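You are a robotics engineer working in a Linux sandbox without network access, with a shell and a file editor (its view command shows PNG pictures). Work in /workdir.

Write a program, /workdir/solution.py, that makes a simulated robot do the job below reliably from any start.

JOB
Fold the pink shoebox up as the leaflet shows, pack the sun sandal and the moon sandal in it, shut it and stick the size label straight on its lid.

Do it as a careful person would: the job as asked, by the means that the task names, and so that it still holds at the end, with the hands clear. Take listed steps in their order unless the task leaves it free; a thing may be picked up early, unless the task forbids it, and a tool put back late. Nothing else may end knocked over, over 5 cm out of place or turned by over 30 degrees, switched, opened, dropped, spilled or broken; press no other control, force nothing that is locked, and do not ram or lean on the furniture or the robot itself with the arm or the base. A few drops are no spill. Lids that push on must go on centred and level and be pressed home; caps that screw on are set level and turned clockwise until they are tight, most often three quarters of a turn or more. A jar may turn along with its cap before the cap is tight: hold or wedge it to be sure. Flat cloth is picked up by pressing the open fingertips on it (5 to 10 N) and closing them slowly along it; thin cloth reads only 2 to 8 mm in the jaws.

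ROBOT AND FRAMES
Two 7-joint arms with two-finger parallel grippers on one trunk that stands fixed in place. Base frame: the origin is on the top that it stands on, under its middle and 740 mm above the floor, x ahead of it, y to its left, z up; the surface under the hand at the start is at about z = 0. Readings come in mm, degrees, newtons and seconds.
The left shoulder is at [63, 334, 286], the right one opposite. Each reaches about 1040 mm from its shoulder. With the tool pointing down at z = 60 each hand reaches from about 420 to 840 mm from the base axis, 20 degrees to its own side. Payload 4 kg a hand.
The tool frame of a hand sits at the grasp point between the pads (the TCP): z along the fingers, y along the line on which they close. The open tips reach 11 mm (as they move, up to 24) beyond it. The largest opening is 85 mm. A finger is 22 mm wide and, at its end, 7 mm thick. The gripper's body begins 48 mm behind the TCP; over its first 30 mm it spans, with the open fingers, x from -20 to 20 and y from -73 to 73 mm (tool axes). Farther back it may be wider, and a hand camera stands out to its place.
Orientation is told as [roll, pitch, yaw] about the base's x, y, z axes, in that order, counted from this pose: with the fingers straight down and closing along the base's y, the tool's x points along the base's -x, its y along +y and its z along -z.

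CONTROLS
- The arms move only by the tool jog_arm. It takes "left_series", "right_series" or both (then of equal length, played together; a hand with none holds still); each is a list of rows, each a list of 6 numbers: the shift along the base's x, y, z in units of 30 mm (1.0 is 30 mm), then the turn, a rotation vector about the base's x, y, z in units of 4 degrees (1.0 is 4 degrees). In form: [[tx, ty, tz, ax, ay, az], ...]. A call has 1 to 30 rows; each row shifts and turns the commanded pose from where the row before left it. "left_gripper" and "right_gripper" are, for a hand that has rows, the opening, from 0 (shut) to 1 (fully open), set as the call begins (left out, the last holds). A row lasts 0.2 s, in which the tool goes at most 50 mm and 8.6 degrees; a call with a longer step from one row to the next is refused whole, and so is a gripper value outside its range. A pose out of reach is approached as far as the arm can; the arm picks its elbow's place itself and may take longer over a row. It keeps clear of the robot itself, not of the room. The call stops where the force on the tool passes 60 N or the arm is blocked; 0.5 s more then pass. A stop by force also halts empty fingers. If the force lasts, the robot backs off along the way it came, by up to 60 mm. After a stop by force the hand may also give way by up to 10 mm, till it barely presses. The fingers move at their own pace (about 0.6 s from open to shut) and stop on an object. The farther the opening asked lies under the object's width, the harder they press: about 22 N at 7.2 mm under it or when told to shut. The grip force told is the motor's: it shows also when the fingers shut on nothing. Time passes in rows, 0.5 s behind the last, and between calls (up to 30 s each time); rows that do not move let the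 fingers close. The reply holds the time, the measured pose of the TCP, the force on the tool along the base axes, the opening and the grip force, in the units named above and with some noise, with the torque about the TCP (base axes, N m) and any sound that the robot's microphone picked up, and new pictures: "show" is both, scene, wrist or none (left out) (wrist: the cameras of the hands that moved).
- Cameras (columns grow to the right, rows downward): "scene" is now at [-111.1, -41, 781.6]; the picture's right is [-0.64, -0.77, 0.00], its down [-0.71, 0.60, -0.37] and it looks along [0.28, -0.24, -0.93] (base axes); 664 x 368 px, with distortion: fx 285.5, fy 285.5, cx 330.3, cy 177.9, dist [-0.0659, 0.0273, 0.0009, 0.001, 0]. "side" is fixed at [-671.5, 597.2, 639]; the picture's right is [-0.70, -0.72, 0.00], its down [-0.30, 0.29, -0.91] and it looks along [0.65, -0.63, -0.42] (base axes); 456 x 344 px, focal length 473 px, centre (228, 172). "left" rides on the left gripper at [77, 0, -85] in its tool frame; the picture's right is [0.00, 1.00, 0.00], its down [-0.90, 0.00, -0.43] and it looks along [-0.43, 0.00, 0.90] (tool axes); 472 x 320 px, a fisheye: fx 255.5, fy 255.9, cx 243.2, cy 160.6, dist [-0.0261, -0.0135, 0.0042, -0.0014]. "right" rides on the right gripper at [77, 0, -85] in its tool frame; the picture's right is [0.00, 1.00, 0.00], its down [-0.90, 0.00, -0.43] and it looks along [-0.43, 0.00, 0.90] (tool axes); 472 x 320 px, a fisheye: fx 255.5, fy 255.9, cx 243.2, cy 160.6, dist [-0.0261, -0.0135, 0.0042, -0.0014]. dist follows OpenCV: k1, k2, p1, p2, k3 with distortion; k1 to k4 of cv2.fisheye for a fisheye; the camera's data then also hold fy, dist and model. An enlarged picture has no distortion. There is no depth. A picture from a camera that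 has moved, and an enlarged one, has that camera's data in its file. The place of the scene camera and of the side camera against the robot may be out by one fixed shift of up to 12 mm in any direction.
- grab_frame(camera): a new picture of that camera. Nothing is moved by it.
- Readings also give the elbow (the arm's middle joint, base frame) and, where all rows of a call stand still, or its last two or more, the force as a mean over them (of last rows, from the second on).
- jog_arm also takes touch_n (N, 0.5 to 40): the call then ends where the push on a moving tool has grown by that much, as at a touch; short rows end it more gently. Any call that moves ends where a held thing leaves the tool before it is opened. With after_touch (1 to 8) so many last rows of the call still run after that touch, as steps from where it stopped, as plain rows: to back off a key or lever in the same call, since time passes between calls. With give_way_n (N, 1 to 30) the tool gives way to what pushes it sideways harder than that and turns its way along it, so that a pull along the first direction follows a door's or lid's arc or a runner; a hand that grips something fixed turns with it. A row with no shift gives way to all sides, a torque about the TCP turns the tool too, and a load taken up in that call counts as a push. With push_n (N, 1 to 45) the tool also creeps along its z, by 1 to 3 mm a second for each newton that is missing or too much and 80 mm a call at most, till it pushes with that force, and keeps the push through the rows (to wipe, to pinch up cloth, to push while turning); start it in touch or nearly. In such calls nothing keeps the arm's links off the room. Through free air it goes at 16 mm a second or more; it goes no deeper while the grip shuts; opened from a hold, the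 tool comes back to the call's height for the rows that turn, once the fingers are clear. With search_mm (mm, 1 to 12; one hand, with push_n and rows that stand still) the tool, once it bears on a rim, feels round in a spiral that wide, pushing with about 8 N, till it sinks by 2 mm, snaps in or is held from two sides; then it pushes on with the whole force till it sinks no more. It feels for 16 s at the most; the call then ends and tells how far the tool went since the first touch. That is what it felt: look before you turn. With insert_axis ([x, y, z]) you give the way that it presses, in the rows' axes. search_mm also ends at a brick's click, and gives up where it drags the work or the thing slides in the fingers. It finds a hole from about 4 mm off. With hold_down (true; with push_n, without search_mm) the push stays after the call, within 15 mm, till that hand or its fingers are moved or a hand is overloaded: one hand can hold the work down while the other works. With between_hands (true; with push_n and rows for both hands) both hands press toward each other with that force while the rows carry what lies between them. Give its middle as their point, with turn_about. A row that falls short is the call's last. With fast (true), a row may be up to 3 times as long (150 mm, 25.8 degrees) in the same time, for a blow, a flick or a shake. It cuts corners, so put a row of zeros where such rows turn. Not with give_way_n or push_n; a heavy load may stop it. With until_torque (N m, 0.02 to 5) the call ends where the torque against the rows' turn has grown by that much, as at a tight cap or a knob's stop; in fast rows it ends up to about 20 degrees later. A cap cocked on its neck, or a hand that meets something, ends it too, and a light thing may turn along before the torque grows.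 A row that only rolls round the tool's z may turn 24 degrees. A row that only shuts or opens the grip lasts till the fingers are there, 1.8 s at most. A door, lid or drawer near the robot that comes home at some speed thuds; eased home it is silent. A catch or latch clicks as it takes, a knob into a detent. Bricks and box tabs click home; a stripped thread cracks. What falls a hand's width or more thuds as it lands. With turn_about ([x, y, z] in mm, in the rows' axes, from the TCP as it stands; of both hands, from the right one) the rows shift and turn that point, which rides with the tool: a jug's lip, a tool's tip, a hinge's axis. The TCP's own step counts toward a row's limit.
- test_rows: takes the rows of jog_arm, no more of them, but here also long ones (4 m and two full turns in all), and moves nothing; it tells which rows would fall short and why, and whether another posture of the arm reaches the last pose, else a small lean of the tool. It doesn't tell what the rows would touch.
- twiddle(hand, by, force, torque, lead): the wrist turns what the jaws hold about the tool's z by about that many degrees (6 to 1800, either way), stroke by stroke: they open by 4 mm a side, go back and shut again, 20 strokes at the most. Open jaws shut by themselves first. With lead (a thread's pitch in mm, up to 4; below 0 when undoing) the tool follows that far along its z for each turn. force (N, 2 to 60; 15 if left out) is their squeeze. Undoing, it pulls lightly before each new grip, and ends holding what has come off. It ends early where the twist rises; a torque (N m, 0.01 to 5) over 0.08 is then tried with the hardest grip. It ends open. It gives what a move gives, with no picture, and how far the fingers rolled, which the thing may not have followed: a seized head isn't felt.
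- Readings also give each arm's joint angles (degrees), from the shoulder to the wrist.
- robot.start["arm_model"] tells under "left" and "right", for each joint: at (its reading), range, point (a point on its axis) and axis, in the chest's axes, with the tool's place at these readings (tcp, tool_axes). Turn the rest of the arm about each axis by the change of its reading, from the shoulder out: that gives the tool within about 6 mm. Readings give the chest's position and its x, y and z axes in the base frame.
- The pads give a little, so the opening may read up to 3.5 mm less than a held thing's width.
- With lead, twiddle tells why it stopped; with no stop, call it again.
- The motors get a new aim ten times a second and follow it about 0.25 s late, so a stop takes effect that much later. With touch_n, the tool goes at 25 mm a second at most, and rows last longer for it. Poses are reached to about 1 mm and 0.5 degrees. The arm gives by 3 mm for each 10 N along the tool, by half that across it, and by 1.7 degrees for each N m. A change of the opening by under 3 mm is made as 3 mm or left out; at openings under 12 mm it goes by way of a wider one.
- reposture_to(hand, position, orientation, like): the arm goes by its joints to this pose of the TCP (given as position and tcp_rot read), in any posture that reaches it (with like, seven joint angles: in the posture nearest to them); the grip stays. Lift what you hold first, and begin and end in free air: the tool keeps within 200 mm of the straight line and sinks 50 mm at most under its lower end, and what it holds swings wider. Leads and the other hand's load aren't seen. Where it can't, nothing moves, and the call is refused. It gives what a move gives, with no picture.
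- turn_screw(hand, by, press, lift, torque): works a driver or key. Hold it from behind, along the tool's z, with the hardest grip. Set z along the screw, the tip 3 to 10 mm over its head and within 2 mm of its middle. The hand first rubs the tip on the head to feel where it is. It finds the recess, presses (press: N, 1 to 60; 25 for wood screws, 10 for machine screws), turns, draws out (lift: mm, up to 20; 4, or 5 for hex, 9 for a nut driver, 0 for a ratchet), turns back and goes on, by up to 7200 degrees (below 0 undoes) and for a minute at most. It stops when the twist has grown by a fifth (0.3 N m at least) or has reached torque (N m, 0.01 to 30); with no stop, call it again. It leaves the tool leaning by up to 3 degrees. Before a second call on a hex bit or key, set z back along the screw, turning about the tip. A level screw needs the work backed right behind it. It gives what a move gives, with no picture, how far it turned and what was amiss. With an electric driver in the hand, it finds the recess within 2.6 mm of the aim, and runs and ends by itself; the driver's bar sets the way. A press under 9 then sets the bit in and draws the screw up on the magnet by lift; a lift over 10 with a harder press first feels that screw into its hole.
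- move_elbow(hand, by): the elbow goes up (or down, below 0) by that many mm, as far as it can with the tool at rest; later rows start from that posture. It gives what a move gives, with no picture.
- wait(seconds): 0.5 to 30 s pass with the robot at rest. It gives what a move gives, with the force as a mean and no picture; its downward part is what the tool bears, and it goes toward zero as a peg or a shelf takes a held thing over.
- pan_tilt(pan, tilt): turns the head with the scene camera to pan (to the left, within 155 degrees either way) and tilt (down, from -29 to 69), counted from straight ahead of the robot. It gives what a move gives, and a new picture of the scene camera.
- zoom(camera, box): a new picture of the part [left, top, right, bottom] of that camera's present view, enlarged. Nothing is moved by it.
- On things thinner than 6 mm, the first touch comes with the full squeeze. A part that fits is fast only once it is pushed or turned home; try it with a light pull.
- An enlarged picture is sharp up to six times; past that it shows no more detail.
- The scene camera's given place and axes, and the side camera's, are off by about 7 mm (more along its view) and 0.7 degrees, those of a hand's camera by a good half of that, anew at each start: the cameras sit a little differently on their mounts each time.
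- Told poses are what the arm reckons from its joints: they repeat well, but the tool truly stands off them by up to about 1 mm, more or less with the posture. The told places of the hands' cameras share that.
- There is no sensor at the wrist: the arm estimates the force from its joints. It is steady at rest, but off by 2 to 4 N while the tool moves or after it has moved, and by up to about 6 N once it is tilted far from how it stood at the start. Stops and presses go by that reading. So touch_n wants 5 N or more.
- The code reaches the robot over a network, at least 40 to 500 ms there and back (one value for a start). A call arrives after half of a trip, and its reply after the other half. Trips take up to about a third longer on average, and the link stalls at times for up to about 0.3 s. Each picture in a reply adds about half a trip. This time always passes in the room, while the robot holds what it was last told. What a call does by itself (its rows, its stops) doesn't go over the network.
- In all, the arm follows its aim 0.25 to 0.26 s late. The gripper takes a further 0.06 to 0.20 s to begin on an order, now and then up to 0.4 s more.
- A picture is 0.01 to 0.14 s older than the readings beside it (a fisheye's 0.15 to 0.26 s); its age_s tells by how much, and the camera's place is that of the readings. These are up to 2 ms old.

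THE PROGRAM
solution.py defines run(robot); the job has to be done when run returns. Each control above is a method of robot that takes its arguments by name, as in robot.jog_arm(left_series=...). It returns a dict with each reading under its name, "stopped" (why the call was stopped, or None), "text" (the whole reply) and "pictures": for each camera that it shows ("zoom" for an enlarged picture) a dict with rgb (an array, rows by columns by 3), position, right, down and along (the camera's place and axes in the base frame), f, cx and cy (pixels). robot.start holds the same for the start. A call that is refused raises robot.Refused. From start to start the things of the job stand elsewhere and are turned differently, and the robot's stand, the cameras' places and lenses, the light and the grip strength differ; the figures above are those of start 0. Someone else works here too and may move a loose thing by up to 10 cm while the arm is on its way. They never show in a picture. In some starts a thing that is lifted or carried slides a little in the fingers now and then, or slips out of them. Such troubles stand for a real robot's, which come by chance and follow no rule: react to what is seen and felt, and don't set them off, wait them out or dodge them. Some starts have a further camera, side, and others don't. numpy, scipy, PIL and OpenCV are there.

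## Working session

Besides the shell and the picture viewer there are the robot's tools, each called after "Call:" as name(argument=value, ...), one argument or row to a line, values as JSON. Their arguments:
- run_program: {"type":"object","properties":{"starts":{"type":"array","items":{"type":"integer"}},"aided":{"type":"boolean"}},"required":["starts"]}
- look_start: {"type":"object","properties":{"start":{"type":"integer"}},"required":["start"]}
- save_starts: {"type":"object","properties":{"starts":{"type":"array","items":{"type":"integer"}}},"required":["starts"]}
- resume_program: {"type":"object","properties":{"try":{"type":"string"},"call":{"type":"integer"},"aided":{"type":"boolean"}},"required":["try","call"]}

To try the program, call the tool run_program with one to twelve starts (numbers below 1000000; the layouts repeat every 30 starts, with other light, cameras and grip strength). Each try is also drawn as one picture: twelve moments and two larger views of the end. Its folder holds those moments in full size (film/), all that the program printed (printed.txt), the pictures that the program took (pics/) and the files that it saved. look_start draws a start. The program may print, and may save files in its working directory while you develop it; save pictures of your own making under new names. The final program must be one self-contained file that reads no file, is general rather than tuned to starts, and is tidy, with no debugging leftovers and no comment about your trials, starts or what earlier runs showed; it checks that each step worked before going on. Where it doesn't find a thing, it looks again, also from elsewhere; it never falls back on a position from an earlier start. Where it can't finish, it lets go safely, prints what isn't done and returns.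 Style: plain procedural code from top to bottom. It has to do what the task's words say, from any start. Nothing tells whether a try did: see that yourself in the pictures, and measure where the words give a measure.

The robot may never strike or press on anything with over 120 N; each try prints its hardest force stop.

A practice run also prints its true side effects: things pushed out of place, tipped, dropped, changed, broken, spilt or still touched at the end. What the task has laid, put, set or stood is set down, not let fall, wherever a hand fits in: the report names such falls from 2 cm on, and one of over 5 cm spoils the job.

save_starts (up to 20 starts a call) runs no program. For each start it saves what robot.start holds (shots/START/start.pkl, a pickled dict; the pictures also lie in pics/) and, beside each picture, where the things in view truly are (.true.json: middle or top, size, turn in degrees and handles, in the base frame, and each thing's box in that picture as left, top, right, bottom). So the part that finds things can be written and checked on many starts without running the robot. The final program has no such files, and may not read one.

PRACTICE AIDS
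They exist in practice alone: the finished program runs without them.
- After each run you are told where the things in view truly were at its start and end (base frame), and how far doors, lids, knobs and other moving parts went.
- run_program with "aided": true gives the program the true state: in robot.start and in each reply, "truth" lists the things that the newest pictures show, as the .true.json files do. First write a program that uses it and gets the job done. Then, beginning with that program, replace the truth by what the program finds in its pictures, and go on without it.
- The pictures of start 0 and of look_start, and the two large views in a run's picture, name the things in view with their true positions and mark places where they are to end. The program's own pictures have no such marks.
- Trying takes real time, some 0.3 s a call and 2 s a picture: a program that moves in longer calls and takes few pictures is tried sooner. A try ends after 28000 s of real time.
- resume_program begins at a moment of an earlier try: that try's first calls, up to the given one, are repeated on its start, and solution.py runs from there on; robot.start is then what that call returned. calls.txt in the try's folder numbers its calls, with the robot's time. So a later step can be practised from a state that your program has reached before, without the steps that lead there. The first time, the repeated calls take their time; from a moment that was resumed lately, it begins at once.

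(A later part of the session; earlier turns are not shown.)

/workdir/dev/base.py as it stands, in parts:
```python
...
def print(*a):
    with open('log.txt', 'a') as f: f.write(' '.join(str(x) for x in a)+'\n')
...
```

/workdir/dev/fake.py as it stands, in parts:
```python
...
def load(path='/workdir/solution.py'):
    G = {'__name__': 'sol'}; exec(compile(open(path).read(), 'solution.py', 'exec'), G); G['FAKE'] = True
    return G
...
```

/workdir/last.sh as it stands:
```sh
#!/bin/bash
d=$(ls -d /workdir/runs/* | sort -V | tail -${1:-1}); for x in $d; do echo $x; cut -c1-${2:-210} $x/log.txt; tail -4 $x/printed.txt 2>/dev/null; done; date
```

```bash
cd /workdir && ./last.sh 2 150
```

```text
/workdir/runs/055_start0
  ready 10 [('left', 3, 79, 0), ('right', 0, 0, None)] dq 1.0 real 36
  ready 7 [('left', 4, 75, 120), ('right', 0, 0, None)] dq 0.0 real 44
  ready 6 [('left', 4, 79, 240), ('right', 0, 0, None)] dq 1.0 real 53
  ready 24 [('right', 8, 41, 330), ('left', 6, 0, None)] dq 1.0 real 73
  ready 6 [('right', 4, 54, 210), ('left', 0, 0, None)] dq 4.0 real 81
  ready 8 [('right', 6, 39, 90), ('left', 0, 0, None)] dq 2.0 real 87
  ready 31 [('left', 3, 52, 270), ('right', 5, 0, None)] dq 3.0 real 94
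  ready 11 [('left', 2, 83, 240), ('right', 0, 0, None)] dq 0.0 real 98
  ready 50 [('right', 6, 116, 30), ('left', 0, 0, None)] dq 8.0 real 104
done 87.6 real 108
/workdir/runs/055_start1
  ready 7 [('left', 8, 130, 90), ('right', 9, 0, None)] dq 3.0 real 42
  ready 7 [('left', 9, 72, 240), ('right', 3, 0, None)] dq 3.0 real 52
  ready 7 [('left', 44, 115, 0), ('right', 3, 0, None)] dq 3.0 real 69
  ready 6 [('right', 3, 104, 30), ('left', 6, 0, None)] dq 1.0 real 76
  ready 6 [('right', 4, 106, 150), ('left', 0, 0, None)] dq 1.0 real 84
  ready 7 [('right', 4, 98, 270), ('left', 0, 0, None)] dq 2.0 real 91
  ready 17 [('right', 9, 36, 0), ('left', 0, 0, None)] dq 9.0 real 100
  ready 57 [('right', 2, 84, 0), ('left', 3, 0, None)] dq 5.0 real 106
  ready 6 [('right', 7, 118, 60), ('left', 0, 0, None)] dq 3.0 real 122
done 101.5 real 126
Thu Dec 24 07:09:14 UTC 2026
```

```bash
cd /workdir && mkdir -p data && cp runs/055_start0/shots.pkl data/0.pkl && cp runs/055_start1/shots.pkl data/1.pkl && python3 - <<'E'
import pickle,numpy as np,cv2
from PIL import Image
S=pickle.load(open('data/1.pkl','rb'))
print([(s['kind'],s['rgb'].shape[:2]) for s in S][9:])
r=[np.hstack([cv2.resize(s['rgb'],(400,222),interpolation=cv2.INTER_AREA) for s in S[i:i+5]]) for i in (0,5)]
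r.append(np.hstack([cv2.resize(s['rgb'],(400,int(270)),interpolation=cv2.INTER_AREA) for s in [S[11],S[15],S[19],S[21],S[23]]]))
Image.fromarray(np.vstack(r)).save('pics/a.png')
E
```

```text
[('survey1', (368, 664)), ('aimed', (368, 664)), ('zoom blank', (370, 664)), ('zoom sun sandal', (370, 664)), ('zoom moon sandal', (370, 664)), ('zoom size label', (370, 664)), ('blank left', (320, 472)), ('blank left', (320, 472)), ('blank left', (320, 472)), ('blank right', (320, 472)), ('blank right', (320, 472)), ('blank right', (320, 472)), ('sun sandal right', (320, 472)), ('moon sandal right', (320, 472)), ('size label right', (320, 472))]
```

View /workdir/pics/a.png

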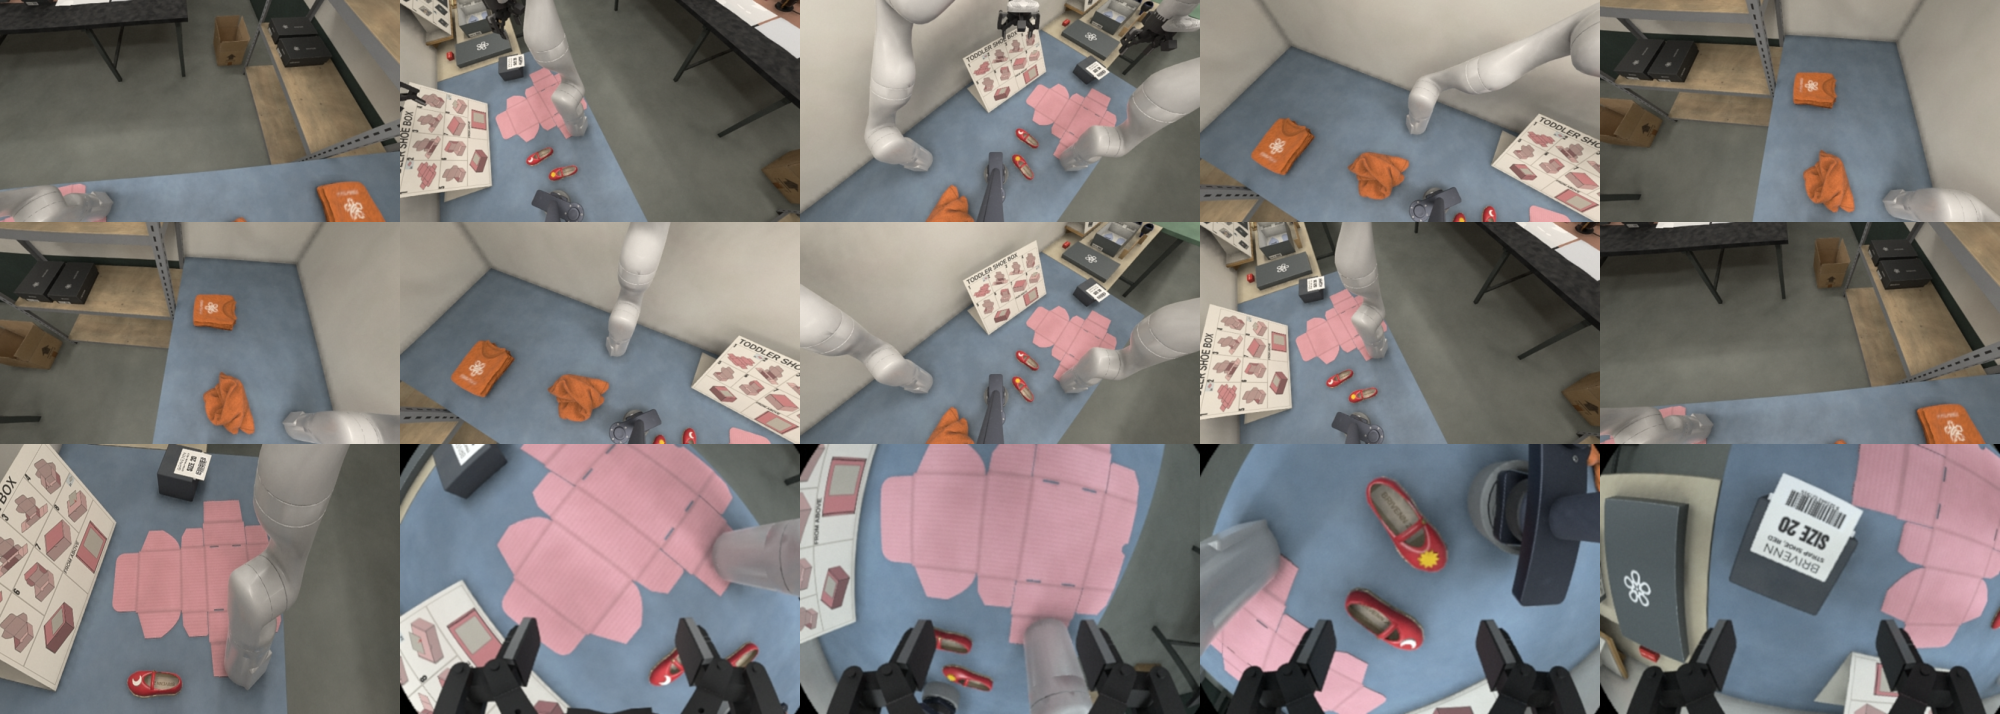

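Call:
run_program(
  starts=[2,3,4,5,6,7,8,9,10,11,12,13],
  aided=true,
)

```text
start 2: the program ran to its end; ended at 96 s after 40 calls; force stops 0; side effects: none; picture: runs/056_start2/film.png
truly, at the start (base frame, mm): pink shoebox middle [19.0, 177.0, 1.0], turned -95.0 degrees; sun sandal middle [319.0, 433.0, 14.0], turned -133.0 degrees; pink shoebox inside top [23.0, 176.0, 2.0], turned -95.0 degrees; moon sandal middle [257.0, 274.0, 16.0], turned -85.0 degrees; size label middle [246.0, -160.0, 75.0], turned -112.0 degrees; leaflet middle [499.0, -9.0, 133.0], turned -90.0 degrees; pink shoebox tuck flap middle [295.0, 155.0, 1.0], turned to 0.0 degrees (shut 90.0, open 0.0); pink shoebox right lid wing middle [199.0, 56.0, 1.0], turned to 0.0 degrees (shut 90.0, open 0.0); pink shoebox lid middle [206.0, 162.0, 1.0], turned to -0.0 degrees (shut 90.0, open 0.0); label feeder middle [280.0, -175.0, 38.0], turned -112.0 degrees; pink shoebox left lid wing middle [215.0, 267.0, 1.0], turned to -0.0 degrees (shut 90.0, open 0.0); pink shoebox right back ear middle [103.0, 57.0, 1.0], turned to -0.0 degrees (shut 90.0, open 0.0); pink shoebox back wall middle [113.0, 169.0, 1.0], turned to -0.0 degrees (shut 90.0, open 0.0); orange t-shirt middle [205.0, 754.0, 26.0], its own corners (two of the hem, then the upper outer ends) [[223.0, 746.0, 1.0], [189.0, 805.0, 1.0], [167.0, 841.0, 5.0], [271.0, 681.0, 1.0]], the middle of its top edge [205.0, 869.0, 1.0], 24% lying open
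truly, at the end (base frame, mm): pink shoebox middle [19.0, 177.0, 1.0], turned -95.0 degrees; sun sandal middle [319.0, 433.0, 14.0], turned -133.0 degrees; pink shoebox inside top [23.0, 176.0, 2.0], turned -95.0 degrees; moon sandal middle [257.0, 274.0, 16.0], turned -85.0 degrees; size label middle [246.0, -160.0, 75.0], turned -112.0 degrees; label feeder middle [280.0, -175.0, 38.0], turned -112.0 degrees; pink shoebox left lid wing middle [215.0, 267.0, 1.0], turned to -0.0 degrees (shut 90.0, open 0.0); pink shoebox right lid wing middle [199.0, 56.0, 1.0], turned to 0.0 degrees (shut 90.0, open 0.0); pink shoebox left back ear middle [121.0, 282.0, 1.0], turned to 0.0 degrees (shut 90.0, open 0.0); pink shoebox tuck flap middle [295.0, 155.0, 1.0], turned to 0.0 degrees (shut 90.0, open 0.0); leaflet middle [499.0, -9.0, 133.0], turned -90.0 degrees; pink shoebox lid middle [206.0, 162.0, 1.0], turned to -0.0 degrees (shut 90.0, open 0.0); pink shoebox right back ear middle [103.0, 57.0, 1.0], turned to -0.0 degrees (shut 90.0, open 0.0); pink shoebox left inner wall middle [35.0, 371.0, 1.0], turned to -0.0 degrees (shut 90.0, open 0.0); pink shoebox right inner wall middle [4.0, -17.0, 1.0], turned to -0.0 degrees (shut 90.0, open 0.0); pink shoebox left outer wall middle [29.0, 299.0, 1.0], turned to 0.0 degrees (shut 90.0, open 0.0)
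truly, parts that move: pink shoebox tuck flap turns from 90 (shut) to 0 (open) degrees: 0 at the start, 0 to 0 on the way, 0 at the end; pink shoebox right lid wing turns from 90 (shut) to 0 (open) degrees: 0 at the start, 0 to 0 on the way, 0 at the end; pink shoebox lid turns from 90 (shut) to 0 (open) degrees: -0 at the start, -0 to -0 on the way, -0 at the end; pink shoebox left lid wing turns from 90 (shut) to 0 (open) degrees: -0 at the start, -0 to -0 on the way, -0 at the end; pink shoebox right back ear turns from 90 (shut) to 0 (open) degrees: -0 at the start, -0 to -0 on the way, -0 at the end; pink shoebox back wall turns from 90 (shut) to 0 (open) degrees: -0 at the start, -0 to -0 on the way, -0 at the end; pink shoebox left back ear turns from 90 (shut) to 0 (open) degrees: 0 at the start, 0 to 0 on the way, 0 at the end; pink shoebox left outer wall turns from 90 (shut) to 0 (open) degrees: 0 at the start, 0 to 0 on the way, 0 at the end

start 3: the program ran to its end; ended at 31 s after 17 calls; force stops 0; side effects: none; picture: runs/056_start3/film.png
truly, at the start (base frame, mm): pink shoebox middle [306.0, 490.0, 1.0], turned 173.0 degrees; sun sandal middle [332.0, 55.0, 14.0], turned -19.0 degrees; pink shoebox inside top [305.0, 486.0, 2.0], turned 173.0 degrees; moon sandal middle [38.0, 145.0, 14.0], turned -13.0 degrees; size label middle [299.0, 723.0, 75.0], turned 101.0 degrees; label feeder middle [263.0, 716.0, 38.0], turned 101.0 degrees; pink shoebox right front ear middle [206.0, 596.0, 1.0], turned to -0.0 degrees (shut 90.0, open 0.0); pink shoebox right wall top middle [148.0, 510.0, 1.0], turned to 0.0 degrees (shut 90.0, open 0.0); pink shoebox right outer wall middle [185.0, 506.0, 1.0], turned to -0.0 degrees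 (shut 90.0, open 0.0); pink shoebox right inner wall middle [113.0, 515.0, 1.0], turned to 0.0 degrees (shut 90.0, open 0.0); pink shoebox front wall middle [318.0, 583.0, 1.0], turned to 0.0 degrees (shut 90.0, open 0.0); pink shoebox tuck flap middle [271.0, 216.0, 1.0], turned to -0.0 degrees (shut 90.0, open 0.0); pink shoebox left lid wing middle [387.0, 290.0, 1.0], turned to 0.0 degrees (shut 90.0, open 0.0); pink shoebox right back ear middle [182.0, 413.0, 1.0], turned to 0.0 degrees (shut 90.0, open 0.0); pink shoebox lid middle [282.0, 304.0, 1.0], turned to 0.0 degrees (shut 90.0, open 0.0); pink shoebox left front ear middle [430.0, 567.0, 1.0], turned to -0.0 degrees (shut 90.0, open 0.0)
truly, at the end (base frame, mm): pink shoebox middle [306.0, 490.0, 1.0], turned 173.0 degrees; sun sandal middle [332.0, 55.0, 14.0], turned -19.0 degrees; pink shoebox inside top [305.0, 486.0, 2.0], turned 173.0 degrees; moon sandal middle [38.0, 145.0, 14.0], turned -13.0 degrees; size label middle [299.0, 723.0, 75.0], turned 101.0 degrees
truly, parts that move: pink shoebox right front ear turns from 90 (shut) to 0 (open) degrees: -0 at the start, -0 to -0 on the way, -0 at the end; pink shoebox right wall top turns from 90 (shut) to 0 (open) degrees: 0 at the start, 0 to 0 on the way, 0 at the end; pink shoebox right outer wall turns from 90 (shut) to 0 (open) degrees: -0 at the start, -0 to -0 on the way, -0 at the end; pink shoebox right inner wall turns from 90 (shut) to 0 (open) degrees: 0 at the start, 0 to 0 on the way, 0 at the end; pink shoebox front wall turns from 90 (shut) to 0 (open) degrees: 0 at the start, 0 to 0 on the way, 0 at the end; pink shoebox tuck flap turns from 90 (shut) to 0 (open) degrees: -0 at the start, -0 to -0 on the way, -0 at the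 end; pink shoebox left lid wing turns from 90 (shut) to 0 (open) degrees: 0 at the start, 0 to 0 on the way, 0 at the end; pink shoebox right back ear turns from 90 (shut) to 0 (open) degrees: 0 at the start, 0 to 0 on the way, 0 at the end

start 4: the program ran to its end; ended at 100 s after 43 calls; force stops 0; side effects: none; picture: runs/056_start4/film.png
truly, at the start (base frame, mm): pink shoebox middle [44.0, -161.0, 1.0], turned -97.0 degrees; sun sandal middle [218.0, 209.0, 14.0], turned 67.0 degrees; pink shoebox inside top [48.0, -161.0, 2.0], turned -97.0 degrees; moon sandal middle [238.0, 77.0, 14.0], turned -104.0 degrees; size label middle [269.0, -348.0, 75.0], turned -100.0 degrees; leaflet middle [497.0, -59.0, 133.0], turned -91.0 degrees; sample box lid middle [353.0, -725.0, 16.0], turned 0.0 degrees; label feeder middle [306.0, -354.0, 38.0], turned -100.0 degrees; heel tip carton middle [558.0, -750.0, 12.0], turned -180.0 degrees; pink shoebox right lid wing middle [218.0, -289.0, 1.0], turned to 0.0 degrees (shut 90.0, open 0.0); pink shoebox tuck flap middle [319.0, -195.0, 1.0], turned to -0.0 degrees (shut 90.0, open 0.0); pink shoebox left lid wing middle [244.0, -79.0, 1.0], turned to 0.0 degrees (shut 90.0, open 0.0); pink shoebox right back ear middle [122.0, -284.0, 1.0], turned to 0.0 degrees (shut 90.0, open 0.0); pink shoebox lid middle [230.0, -184.0, 1.0], turned to -0.0 degrees (shut 90.0, open 0.0)
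truly, at the end (base frame, mm): pink shoebox middle [44.0, -161.0, 1.0], turned -97.0 degrees; sun sandal middle [218.0, 209.0, 14.0], turned 67.0 degrees; pink shoebox inside top [48.0, -161.0, 2.0], turned -97.0 degrees; moon sandal middle [238.0, 77.0, 14.0], turned -104.0 degrees; size label middle [269.0, -348.0, 75.0], turned -100.0 degrees; label feeder middle [306.0, -354.0, 38.0], turned -100.0 degrees; pink shoebox left lid wing middle [244.0, -79.0, 1.0], turned to 0.0 degrees (shut 90.0, open 0.0); pink shoebox left back ear middle [150.0, -60.0, 1.0], turned to 0.0 degrees (shut 90.0, open 0.0); pink shoebox left inner wall middle [68.0, 32.0, 1.0], turned to 0.0 degrees (shut 90.0, open 0.0); pink shoebox left wall top middle [64.0, -3.0, 1.0], turned to 0.0 degrees (shut 90.0, open 0.0); pink shoebox right lid wing middle [218.0, -289.0, 1.0], turned to 0.0 degrees (shut 90.0, open 0.0); pink shoebox left outer wall middle [60.0, -39.0, 1.0], turned to -0.0 degrees (shut 90.0, open 0.0); pink shoebox tuck flap middle [319.0, -195.0, 1.0], turned to -0.0 degrees (shut 90.0, open 0.0); pink shoebox lid middle [230.0, -184.0, 1.0], turned to -0.0 degrees (shut 90.0, open 0.0); pink shoebox right back ear middle [122.0, -284.0, 1.0], turned to 0.0 degrees (shut 90.0, open 0.0); pink shoebox back wall middle [138.0, -172.0, 1.0], turned to -0.0 degrees (shut 90.0, open 0.0)
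truly, parts that move: pink shoebox right lid wing turns from 90 (shut) to 0 (open) degrees: 0 at the start, 0 to 0 on the way, 0 at the end; pink shoebox tuck flap turns from 90 (shut) to 0 (open) degrees: -0 at the start, -0 to -0 on the way, -0 at the end; pink shoebox left lid wing turns from 90 (shut) to 0 (open) degrees: 0 at the start, 0 to 0 on the way, 0 at the end; pink shoebox right back ear turns from 90 (shut) to 0 (open) degrees: 0 at the start, 0 to 0 on the way, 0 at the end; pink shoebox lid turns from 90 (shut) to 0 (open) degrees: -0 at the start, -0 to -0 on the way, -0 at the end; pink shoebox back wall turns from 90 (shut) to 0 (open) degrees: -0 at the start, -0 to -0 on the way, -0 at the end; pink shoebox left back ear turns from 90 (shut) to 0 (open) degrees: 0 at the start, 0 to 0 on the way, 0 at the end; pink shoebox left outer wall turns from 90 (shut) to 0 (open) degrees: -0 at the start, -0 to -0 on the way, -0 at the end

start 5: the program ran to its end; ended at 97 s after 39 calls; force stops 0; side effects: none; picture: runs/056_start5/film.png
truly, at the start (base frame, mm): pink shoebox middle [270.0, -400.0, 1.0], turned -24.0 degrees; sun sandal middle [291.0, -60.0, 14.0], turned 99.0 degrees; pink shoebox inside top [271.0, -396.0, 2.0], turned -24.0 degrees; moon sandal middle [152.0, -174.0, 14.0], turned -40.0 degrees; size label middle [596.0, -519.0, 75.0], turned -71.0 degrees; leaflet middle [611.0, -85.0, 133.0], turned -48.0 degrees; pink shoebox tuck flap middle [383.0, -148.0, 1.0], turned to -0.0 degrees (shut 90.0, open 0.0); pink shoebox lid middle [346.0, -229.0, 1.0], turned to 0.0 degrees (shut 90.0, open 0.0); pink shoebox right lid wing middle [443.0, -272.0, 1.0], turned to 0.0 degrees (shut 90.0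, open 0.0); pink shoebox left lid wing middle [250.0, -185.0, 1.0], turned to 0.0 degrees (shut 90.0, open 0.0); pink shoebox right wall top middle [414.0, -465.0, 1.0], turned to 0.0 degrees (shut 90.0, open 0.0); pink shoebox right inner wall middle [447.0, -480.0, 1.0], turned to 0.0 degrees (shut 90.0, open 0.0); pink shoebox right outer wall middle [381.0, -450.0, 1.0], turned to -0.0 degrees (shut 90.0, open 0.0); pink shoebox right back ear middle [410.0, -362.0, 1.0], turned to 0.0 degrees (shut 90.0, open 0.0); pink shoebox right front ear middle [335.0, -530.0, 1.0], turned to -0.0 degrees (shut 90.0, open 0.0); pink shoebox back wall middle [308.0, -314.0, 1.0], turned to -0.0 degrees (shut 90.0, open 0.0)
truly, at the end (base frame, mm): pink shoebox middle [270.0, -400.0, 1.0], turned -24.0 degrees; sun sandal middle [291.0, -60.0, 14.0], turned 99.0 degrees; pink shoebox inside top [271.0, -396.0, 2.0], turned -24.0 degrees; moon sandal middle [152.0, -174.0, 14.0], turned -40.0 degrees; size label middle [596.0, -519.0, 75.0], turned -71.0 degrees; label feeder middle [630.0, -506.0, 38.0], turned -71.0 degrees; pink shoebox right inner wall middle [447.0, -480.0, 1.0], turned to 0.0 degrees (shut 90.0, open 0.0); pink shoebox right wall top middle [414.0, -465.0, 1.0], turned to 0.0 degrees (shut 90.0, open 0.0); pink shoebox right outer wall middle [381.0, -450.0, 1.0], turned to -0.0 degrees (shut 90.0, open 0.0); pink shoebox right back ear middle [410.0, -362.0, 1.0], turned to 0.0 degrees (shut 90.0, open 0.0); pink shoebox right front ear middle [335.0, -530.0, 1.0], turned to -0.0 degrees (shut 90.0, open 0.0); pink shoebox right lid wing middle [443.0, -272.0, 1.0], turned to 0.0 degrees (shut 90.0, open 0.0); pink shoebox back wall middle [308.0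, -314.0, 1.0], turned to -0.0 degrees (shut 90.0, open 0.0); sample box lid middle [904.0, -617.0, 16.0], turned 45.0 degrees; pink shoebox front wall middle [231.0, -485.0, 1.0], turned to 0.0 degrees (shut 90.0, open 0.0); pink shoebox lid middle [346.0, -229.0, 1.0], turned to 0.0 degrees (shut 90.0, open 0.0)
truly, parts that move: pink shoebox tuck flap turns from 90 (shut) to 0 (open) degrees: -0 at the start, -0 to -0 on the way, -0 at the end; pink shoebox lid turns from 90 (shut) to 0 (open) degrees: 0 at the start, 0 to 0 on the way, 0 at the end; pink shoebox right lid wing turns from 90 (shut) to 0 (open) degrees: 0 at the start, 0 to 0 on the way, 0 at the end; pink shoebox left lid wing turns from 90 (shut) to 0 (open) degrees: 0 at the start, 0 to 0 on the way, 0 at the end; pink shoebox right wall top turns from 90 (shut) to 0 (open) degrees: 0 at the start, 0 to 0 on the way, 0 at the end; pink shoebox right inner wall turns from 90 (shut) to 0 (open) degrees: 0 at the start, 0 to 0 on the way, 0 at the end; pink shoebox right outer wall turns from 90 (shut) to 0 (open) degrees: -0 at the start, -0 to -0 on the way, -0 at the end; pink shoebox right back ear turns from 90 (shut) to 0 (open) degrees: 0 at the start, 0 to 0 on the way, 0 at the end

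start 6: the program ran to its end; ended at 93 s after 41 calls; force stops 0; side effects: none; picture: runs/056_start6/film.png
truly, at the start (base frame, mm): pink shoebox middle [267.0, -380.0, 1.0], turned -58.0 degrees; sun sandal middle [166.0, -23.0, 14.0], turned -90.0 degrees; pink shoebox inside top [271.0, -378.0, 2.0], turned -58.0 degrees; moon sandal middle [269.0, -95.0, 14.0], turned -52.0 degrees; size label middle [531.0, -489.0, 75.0], turned -70.0 degrees; leaflet middle [573.0, -82.0, 133.0], turned -49.0 degrees; pink shoebox right back ear middle [406.0, -426.0, 1.0], turned to 0.0 degrees (shut 90.0, open 0.0); pink shoebox right wall top middle [352.0, -514.0, 1.0], turned to 0.0 degrees (shut 90.0, open 0.0); pink shoebox right outer wall middle [333.0, -483.0, 1.0], turned to -0.0 degrees (shut 90.0, open 0.0); pink shoebox right inner wall middle [372.0, -544.0, 1.0], turned to 0.0 degrees (shut 90.0, open 0.0); label feeder middle [565.0, -477.0, 38.0], turned -70.0 degrees; pink shoebox right lid wing middle [483.0, -369.0, 1.0], turned to 0.0 degrees (shut 90.0, open 0.0); pink shoebox back wall middle [347.0, -330.0, 1.0], turned to -0.0 degrees (shut 90.0, open 0.0); pink shoebox right front ear middle [250.0, -525.0, 1.0], turned to -0.0 degrees (shut 90.0, open 0.0); pink shoebox left lid wing middle [370.0, -190.0, 1.0], turned to 0.0 degrees (shut 90.0, open 0.0); pink shoebox lid middle [425.0, -280.0, 1.0], turned to -0.0 degrees (shut 90.0, open 0.0)
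truly, at the end (base frame, mm): pink shoebox middle [267.0, -380.0, 1.0], turned -58.0 degrees; sun sandal middle [166.0, -23.0, 14.0], turned -90.0 degrees; pink shoebox inside top [271.0, -378.0, 2.0], turned -58.0 degrees; moon sandal middle [269.0, -95.0, 14.0], turned -52.0 degrees; size label middle [531.0, -489.0, 75.0], turned -70.0 degrees; label feeder middle [565.0, -477.0, 38.0], turned -70.0 degrees; pink shoebox right back ear middle [406.0, -426.0, 1.0], turned to 0.0 degrees (shut 90.0, open 0.0); pink shoebox right lid wing middle [483.0, -369.0, 1.0], turned to 0.0 degrees (shut 90.0, open 0.0); pink shoebox right inner wall middle [372.0, -544.0, 1.0], turned to 0.0 degrees (shut 90.0, open 0.0); pink shoebox right wall top middle [352.0, -514.0, 1.0], turned to 0.0 degrees (shut 90.0, open 0.0); pink shoebox right outer wall middle [333.0, -483.0, 1.0], turned to -0.0 degrees (shut 90.0, open 0.0); pink shoebox back wall middle [347.0, -330.0, 1.0], turned to -0.0 degrees (shut 90.0, open 0.0); pink shoebox lid middle [425.0, -280.0, 1.0], turned to -0.0 degrees (shut 90.0, open 0.0); pink shoebox right front ear middle [250.0, -525.0, 1.0], turned to -0.0 degrees (shut 90.0, open 0.0); pink shoebox tuck flap middle [501.0, -232.0, 1.0], turned to -0.0 degrees (shut 90.0, open 0.0); pink shoebox front wall middle [188.0, -430.0, 1.0], turned to 0.0 degrees (shut 90.0, open 0.0)
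truly, parts that move: pink shoebox right back ear turns from 90 (shut) to 0 (open) degrees: 0 at the start, 0 to 0 on the way, 0 at the end; pink shoebox right wall top turns from 90 (shut) to 0 (open) degrees: 0 at the start, 0 to 0 on the way, 0 at the end; pink shoebox right outer wall turns from 90 (shut) to 0 (open) degrees: -0 at the start, -0 to -0 on the way, -0 at the end; pink shoebox right inner wall turns from 90 (shut) to 0 (open) degrees: 0 at the start, 0 to 0 on the way, 0 at the end; pink shoebox right lid wing turns from 90 (shut) to 0 (open) degrees: 0 at the start, 0 to 0 on the way, 0 at the end; pink shoebox back wall turns from 90 (shut) to 0 (open) degrees: -0 at the start, -0 to -0 on the way, -0 at the end; pink shoebox right front ear turns from 90 (shut) to 0 (open) degrees: -0 at the start, -0 to -0 on the way, -0 at the end; pink shoebox left lid wing turns from 90 (shut) to 0 (open) degrees: 0 at the start, 0 to 0 on the way, 0 at the end

start 7: the program ran to its end; ended at 99 s after 42 calls; force stops 0; side effects: none; picture: runs/056_start7/film.png
truly, at the start (base frame, mm): pink shoebox middle [23.0, -157.0, 1.0], turned -90.0 degrees; sun sandal middle [202.0, 158.0, 14.0], turned -129.0 degrees; pink shoebox inside top [27.0, -158.0, 2.0], turned -90.0 degrees; moon sandal middle [236.0, 27.0, 14.0], turned -74.0 degrees; size label middle [227.0, -425.0, 75.0], turned -96.0 degrees; label feeder middle [264.0, -428.0, 38.0], turned -96.0 degrees; leaflet middle [451.0, -245.0, 133.0], turned -92.0 degrees; sample box lid middle [303.0, -775.0, 16.0], turned 0.0 degrees; pink shoebox right lid wing middle [211.0, -264.0, 1.0], turned to 0.0 degrees (shut 90.0, open 0.0); heel tip carton middle [508.0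, -800.0, 12.0], turned -180.0 degrees; pink shoebox tuck flap middle [300.0, -159.0, 1.0], turned to -0.0 degrees (shut 90.0, open 0.0)
truly, at the end (base frame, mm): pink shoebox middle [23.0, -157.0, 1.0], turned -90.0 degrees; sun sandal middle [202.0, 158.0, 14.0], turned -129.0 degrees; pink shoebox inside top [27.0, -158.0, 2.0], turned -90.0 degrees; moon sandal middle [236.0, 27.0, 14.0], turned -74.0 degrees; size label middle [227.0, -425.0, 75.0], turned -96.0 degrees; label feeder middle [264.0, -428.0, 38.0], turned -96.0 degrees; pink shoebox right lid wing middle [211.0, -264.0, 1.0], turned to 0.0 degrees (shut 90.0, open 0.0); pink shoebox right back ear middle [115.0, -271.0, 1.0], turned to 0.0 degrees (shut 90.0, open 0.0); leaflet middle [451.0, -245.0, 133.0], turned -92.0 degrees; pink shoebox right inner wall middle [22.0, -352.0, 1.0], turned to 0.0 degrees (shut 90.0, open 0.0); pink shoebox right wall top middle [22.0, -316.0, 1.0], turned to 0.0 degrees (shut 90.0, open 0.0); pink shoebox right outer wall middle [23.0, -280.0, 1.0], turned to -0.0 degrees (shut 90.0, open 0.0); pink shoebox lid middle [210.0, -159.0, 1.0], turned to -0.0 degrees (shut 90.0, open 0.0); pink shoebox tuck flap middle [300.0, -159.0, 1.0], turned to -0.0 degrees (shut 90.0, open 0.0); pink shoebox back wall middle [117.0, -158.0, 1.0], turned to -0.0 degrees (shut 90.0, open 0.0); pink shoebox right front ear middle [-70.0, -270.0, 1.0], turned to -0.0 degrees (shut 90.0, open 0.0)
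truly, parts that move: pink shoebox right lid wing turns from 90 (shut) to 0 (open) degrees: 0 at the start, 0 to 0 on the way, 0 at the end; pink shoebox tuck flap turns from 90 (shut) to 0 (open) degrees: -0 at the start, -0 to -0 on the way, -0 at the end; pink shoebox back wall turns from 90 (shut) to 0 (open) degrees: -0 at the start, -0 to -0 on the way, -0 at the end; pink shoebox lid turns from 90 (shut) to 0 (open) degrees: -0 at the start, -0 to -0 on the way, -0 at the end; pink shoebox left back ear turns from 90 (shut) to 0 (open) degrees: 0 at the start, 0 to 0 on the way, 0 at the end; pink shoebox right back ear turns from 90 (shut) to 0 (open) degrees: 0 at the start, 0 to 0 on the way, 0 at the end; pink shoebox left lid wing turns from 90 (shut) to 0 (open) degrees: 0 at the start, 0 to 0 on the way, 0 at the end; pink shoebox left outer wall turns from 90 (shut) to 0 (open) degrees: -0 at the start, -0 to -0 on the way, -0 at the end

start 8: the program ran to its end; ended at 98 s after 44 calls; force stops 0; side effects: none; picture: runs/056_start8/film.png
truly, at the start (base frame, mm): pink shoebox middle [244.0, -376.0, 1.0], turned -43.0 degrees; sun sandal middle [72.0, -157.0, 14.0], turned 119.0 degrees; pink shoebox inside top [247.0, -373.0, 2.0], turned -43.0 degrees; moon sandal middle [296.0, -62.0, 14.0], turned 22.0 degrees; size label middle [593.0, -443.0, 75.0], turned -71.0 degrees; leaflet middle [630.0, -143.0, 133.0], turned -45.0 degrees; pink shoebox tuck flap middle [433.0, -174.0, 1.0], turned to -0.0 degrees (shut 90.0, open 0.0); pink shoebox lid middle [372.0, -239.0, 1.0], turned to -0.0 degrees (shut 90.0, open 0.0); pink shoebox right inner wall middle [387.0, -508.0, 1.0], turned to 0.0 degrees (shut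 90.0, open 0.0); pink shoebox right lid wing middle [450.0, -310.0, 1.0], turned to 0.0 degrees (shut 90.0, open 0.0); pink shoebox right wall top middle [361.0, -484.0, 1.0], turned to 0.0 degrees (shut 90.0, open 0.0); pink shoebox right outer wall middle [334.0, -459.0, 1.0], turned to -0.0 degrees (shut 90.0, open 0.0); pink shoebox left lid wing middle [295.0, -166.0, 1.0], turned to 0.0 degrees (shut 90.0, open 0.0); pink shoebox right back ear middle [390.0, -385.0, 1.0], turned to 0.0 degrees (shut 90.0, open 0.0); label feeder middle [628.0, -431.0, 38.0], turned -71.0 degrees; pink shoebox right front ear middle [264.0, -520.0, 1.0], turned to -0.0 degrees (shut 90.0, open 0.0)
truly, at the end (base frame, mm): pink shoebox middle [244.0, -376.0, 1.0], turned -43.0 degrees; sun sandal middle [72.0, -157.0, 14.0], turned 119.0 degrees; pink shoebox inside top [247.0, -373.0, 2.0], turned -43.0 degrees; moon sandal middle [296.0, -62.0, 14.0], turned 22.0 degrees; size label middle [593.0, -443.0, 75.0], turned -71.0 degrees; label feeder middle [628.0, -431.0, 38.0], turned -71.0 degrees; pink shoebox right lid wing middle [450.0, -310.0, 1.0], turned to 0.0 degrees (shut 90.0, open 0.0); leaflet middle [630.0, -143.0, 133.0], turned -45.0 degrees; pink shoebox right back ear middle [390.0, -385.0, 1.0], turned to 0.0 degrees (shut 90.0, open 0.0); pink shoebox right inner wall middle [387.0, -508.0, 1.0], turned to 0.0 degrees (shut 90.0, open 0.0); pink shoebox right wall top middle [361.0, -484.0, 1.0], turned to 0.0 degrees (shut 90.0, open 0.0); pink shoebox right outer wall middle [334.0, -459.0, 1.0], turned to -0.0 degrees (shut 90.0, open 0.0); pink shoebox lid middle [372.0, -239.0, 1.0], turned to -0.0 degrees (shut 90.0, open 0.0); pink shoebox tuck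 flap middle [433.0, -174.0, 1.0], turned to -0.0 degrees (shut 90.0, open 0.0); pink shoebox back wall middle [309.0, -307.0, 1.0], turned to -0.0 degrees (shut 90.0, open 0.0); pink shoebox right front ear middle [264.0, -520.0, 1.0], turned to -0.0 degrees (shut 90.0, open 0.0)
truly, parts that move: pink shoebox tuck flap turns from 90 (shut) to 0 (open) degrees: -0 at the start, -0 to -0 on the way, -0 at the end; pink shoebox lid turns from 90 (shut) to 0 (open) degrees: -0 at the start, -0 to -0 on the way, -0 at the end; pink shoebox right inner wall turns from 90 (shut) to 0 (open) degrees: 0 at the start, 0 to 0 on the way, 0 at the end; pink shoebox right lid wing turns from 90 (shut) to 0 (open) degrees: 0 at the start, 0 to 0 on the way, 0 at the end; pink shoebox right wall top turns from 90 (shut) to 0 (open) degrees: 0 at the start, 0 to 0 on the way, 0 at the end; pink shoebox right outer wall turns from 90 (shut) to 0 (open) degrees: -0 at the start, -0 to -0 on the way, -0 at the end; pink shoebox left lid wing turns from 90 (shut) to 0 (open) degrees: 0 at the start, 0 to 0 on the way, 0 at the end; pink shoebox right back ear turns from 90 (shut) to 0 (open) degrees: 0 at the start, 0 to 0 on the way, 0 at the end

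start 9: the program ran to its end; ended at 31 s after 17 calls; force stops 0; side effects: none; picture: runs/056_start9/film.png
truly, at the start (base frame, mm): pink shoebox middle [325.0, 481.0, 1.0], turned 93.0 degrees; sun sandal middle [117.0, 98.0, 14.0], turned 53.0 degrees; pink shoebox inside top [321.0, 480.0, 2.0], turned 93.0 degrees; moon sandal middle [283.0, 156.0, 14.0], turned 85.0 degrees; size label middle [150.0, 672.0, 75.0], turned 66.0 degrees; pink shoebox right front ear middle [411.0, 598.0, 1.0], turned to -0.0 degrees (shut 90.0, open 0.0); pink shoebox front wall middle [419.0, 486.0, 1.0], turned to 0.0 degrees (shut 90.0, open 0.0); pink shoebox right outer wall middle [319.0, 603.0, 1.0], turned to -0.0 degrees (shut 90.0, open 0.0); pink shoebox right wall top middle [317.0, 639.0, 1.0], turned to 0.0 degrees (shut 90.0, open 0.0); pink shoebox right inner wall middle [315.0, 675.0, 1.0], turned to 0.0 degrees (shut 90.0, open 0.0); pink shoebox left front ear middle [424.0, 373.0, 1.0], turned to -0.0 degrees (shut 90.0, open 0.0); pink shoebox left inner wall middle [336.0, 286.0, 1.0], turned to 0.0 degrees (shut 90.0, open 0.0); pink shoebox right back ear middle [227.0, 588.0, 1.0], turned to 0.0 degrees (shut 90.0, open 0.0); pink shoebox back wall middle [231.0, 476.0, 1.0], turned to -0.0 degrees (shut 90.0, open 0.0); pink shoebox left outer wall middle [332.0, 358.0, 1.0], turned to -0.0 degrees (shut 90.0, open 0.0); pink shoebox left wall top middle [334.0, 322.0, 1.0], turned to 0.0 degrees (shut 90.0, open 0.0)
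truly, at the end (base frame, mm): pink shoebox middle [325.0, 481.0, 1.0], turned 93.0 degrees; sun sandal middle [117.0, 98.0, 14.0], turned 53.0 degrees; pink shoebox inside top [321.0, 480.0, 2.0], turned 93.0 degrees; moon sandal middle [283.0, 156.0, 14.0], turned 85.0 degrees; size label middle [150.0, 672.0, 75.0], turned 66.0 degrees
truly, parts that move: pink shoebox right front ear turns from 90 (shut) to 0 (open) degrees: -0 at the start, -0 to -0 on the way, -0 at the end; pink shoebox front wall turns from 90 (shut) to 0 (open) degrees: 0 at the start, 0 to 0 on the way, 0 at the end; pink shoebox right outer wall turns from 90 (shut) to 0 (open) degrees: -0 at the start, -0 to -0 on the way, -0 at the end; pink shoebox right wall top turns from 90 (shut) to 0 (open) degrees: 0 at the start, 0 to 0 on the way, 0 at the end; pink shoebox right inner wall turns from 90 (shut) to 0 (open) degrees: 0 at the start, 0 to 0 on the way, 0 at the end; pink shoebox left front ear turns from 90 (shut) to 0 (open) degrees: -0 at the start, -0 to -0 on the way, -0 at the end; pink shoebox left inner wall turns from 90 (shut) to 0 (open) degrees: 0 at the start, 0 to 0 on the way, 0 at the end; pink shoebox right back ear turns from 90 (shut) to 0 (open) degrees: 0 at the start, 0 to 0 on the way, 0 at the end

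start 10: the program ran to its end; ended at 89 s after 38 calls; force stops 0; side effects: none; picture: runs/056_start10/film.png
truly, at the start (base frame, mm): pink shoebox middle [336.0, -360.0, 1.0], turned -71.0 degrees; sun sandal middle [224.0, -129.0, 16.0], turned 10.0 degrees; pink shoebox inside top [340.0, -358.0, 2.0], turned -71.0 degrees; moon sandal middle [276.0, 27.0, 14.0], turned 128.0 degrees; size label middle [593.0, -558.0, 75.0], turned -20.0 degrees; pink shoebox left inner wall middle [272.0, -176.0, 1.0], turned to -0.0 degrees (shut 90.0, open 0.0); pink shoebox left back ear middle [386.0, -222.0, 1.0], turned to 0.0 degrees (shut 90.0, open 0.0); leaflet middle [635.0, -95.0, 133.0], turned -45.0 degrees; pink shoebox left lid wing middle [478.0, -197.0, 1.0], turned to 0.0 degrees (shut 90.0, open 0.0); pink shoebox left wall top middle [284.0, -210.0, 1.0], turned to -0.0 degrees (shut 90.0, open 0.0); pink shoebox left outer wall middle [296.0, -244.0, 1.0], turned to -0.0 degrees (shut 90.0, open 0.0); pink shoebox right outer wall middle [377.0, -475.0, 1.0], turned to -0.0 degrees (shut 90.0, open 0.0); pink shoebox right wall top middle [389.0, -509.0, 1.0], turned to 0.0 degrees (shut 90.0, open 0.0); pink shoebox right inner wall middle [401.0, -543.0, 1.0], turned to 0.0 degrees (shut 90.0, open 0.0); pink shoebox right back ear middle [461.0, -435.0, 1.0], turned to -0.0 degrees (shut 90.0, open 0.0); pink shoebox right front ear middle [287.0, -497.0, 1.0], turned to -0.0 degrees (shut 90.0, open 0.0)
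truly, at the end (base frame, mm): pink shoebox middle [336.0, -360.0, 1.0], turned -71.0 degrees; sun sandal middle [224.0, -129.0, 16.0], turned 10.0 degrees; pink shoebox inside top [340.0, -358.0, 2.0], turned -71.0 degrees; moon sandal middle [276.0, 27.0, 14.0], turned 128.0 degrees; size label middle [593.0, -558.0, 75.0], turned -20.0 degrees; label feeder middle [606.0, -524.0, 38.0], turned -20.0 degrees; pink shoebox left inner wall middle [272.0, -176.0, 1.0], turned to -0.0 degrees (shut 90.0, open 0.0); pink shoebox left wall top middle [284.0, -210.0, 1.0], turned to -0.0 degrees (shut 90.0, open 0.0); pink shoebox right inner wall middle [401.0, -543.0, 1.0], turned to 0.0 degrees (shut 90.0, open 0.0); pink shoebox right back ear middle [461.0, -435.0, 1.0], turned to -0.0 degrees (shut 90.0, open 0.0); pink shoebox right lid wing middle [549.0, -397.0, 1.0], turned to 0.0 degrees (shut 90.0, open 0.0); pink shoebox right wall top middle [389.0, -509.0, 1.0], turned to 0.0 degrees (shut 90.0, open 0.0); pink shoebox left outer wall middle [296.0, -244.0, 1.0], turned to -0.0 degrees (shut 90.0, open 0.0); pink shoebox left back ear middle [386.0, -222.0, 1.0], turned to 0.0 degrees (shut 90.0, open 0.0); pink shoebox right outer wall middle [377.0, -475.0, 1.0], turned to -0.0 degrees (shut 90.0, open 0.0); pink shoebox left front ear middle [212.0, -284.0, 1.0], turned to -0.0 degrees (shut 90.0, open 0.0)
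truly, parts that move: pink shoebox left inner wall turns from 90 (shut) to 0 (open) degrees: -0 at the start, -0 to -0 on the way, -0 at the end; pink shoebox left back ear turns from 90 (shut) to 0 (open) degrees: 0 at the start, 0 to 0 on the way, 0 at the end; pink shoebox left lid wing turns from 90 (shut) to 0 (open) degrees: 0 at the start, 0 to 0 on the way, 0 at the end; pink shoebox left wall top turns from 90 (shut) to 0 (open) degrees: -0 at the start, -0 to -0 on the way, -0 at the end; pink shoebox left outer wall turns from 90 (shut) to 0 (open) degrees: -0 at the start, -0 to -0 on the way, -0 at the end; pink shoebox right outer wall turns from 90 (shut) to 0 (open) degrees: -0 at the start, -0 to -0 on the way, -0 at the end; pink shoebox right wall top turns from 90 (shut) to 0 (open) degrees: 0 at the start, 0 to 0 on the way, 0 at the end; pink shoebox right inner wall turns from 90 (shut) to 0 (open) degrees: 0 at the start, 0 to 0 on the way, 0 at the end

start 11: the program ran to its end; ended at 110 s after 39 calls; force stops 0; side effects: none; picture: runs/056_start11/film.png
truly, at the start (base frame, mm): pink shoebox middle [222.0, -447.0, 1.0], turned -62.0 degrees; sun sandal middle [147.0, -103.0, 14.0], turned 67.0 degrees; pink shoebox inside top [225.0, -445.0, 2.0], turned -62.0 degrees; moon sandal middle [288.0, -156.0, 14.0], turned -68.0 degrees; size label middle [574.0, -636.0, 75.0], turned -21.0 degrees; pink shoebox right inner wall middle [312.0, -619.0, 1.0], turned to 0.0 degrees (shut 90.0, open 0.0); pink shoebox right wall top middle [295.0, -588.0, 1.0], turned to 0.0 degrees (shut 90.0, open 0.0); label feeder middle [588.0, -602.0, 38.0], turned -21.0 degrees; pink shoebox right back ear middle [356.0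, -504.0, 1.0], turned to 0.0 degrees (shut 90.0, open 0.0); pink shoebox right outer wall middle [279.0, -555.0, 1.0], turned to -0.0 degrees (shut 90.0, open 0.0); pink shoebox right lid wing middle [437.0, -453.0, 1.0], turned to 0.0 degrees (shut 90.0, open 0.0); pink shoebox right front ear middle [192.0, -590.0, 1.0], turned to -0.0 degrees (shut 90.0, open 0.0); pink shoebox back wall middle [305.0, -403.0, 1.0], turned to -0.0 degrees (shut 90.0, open 0.0); pink shoebox left lid wing middle [339.0, -266.0, 1.0], turned to 0.0 degrees (shut 90.0, open 0.0); leaflet middle [637.0, -205.0, 133.0], turned -40.0 degrees; pink shoebox lid middle [387.0, -360.0, 1.0], turned to -0.0 degrees (shut 90.0, open 0.0)
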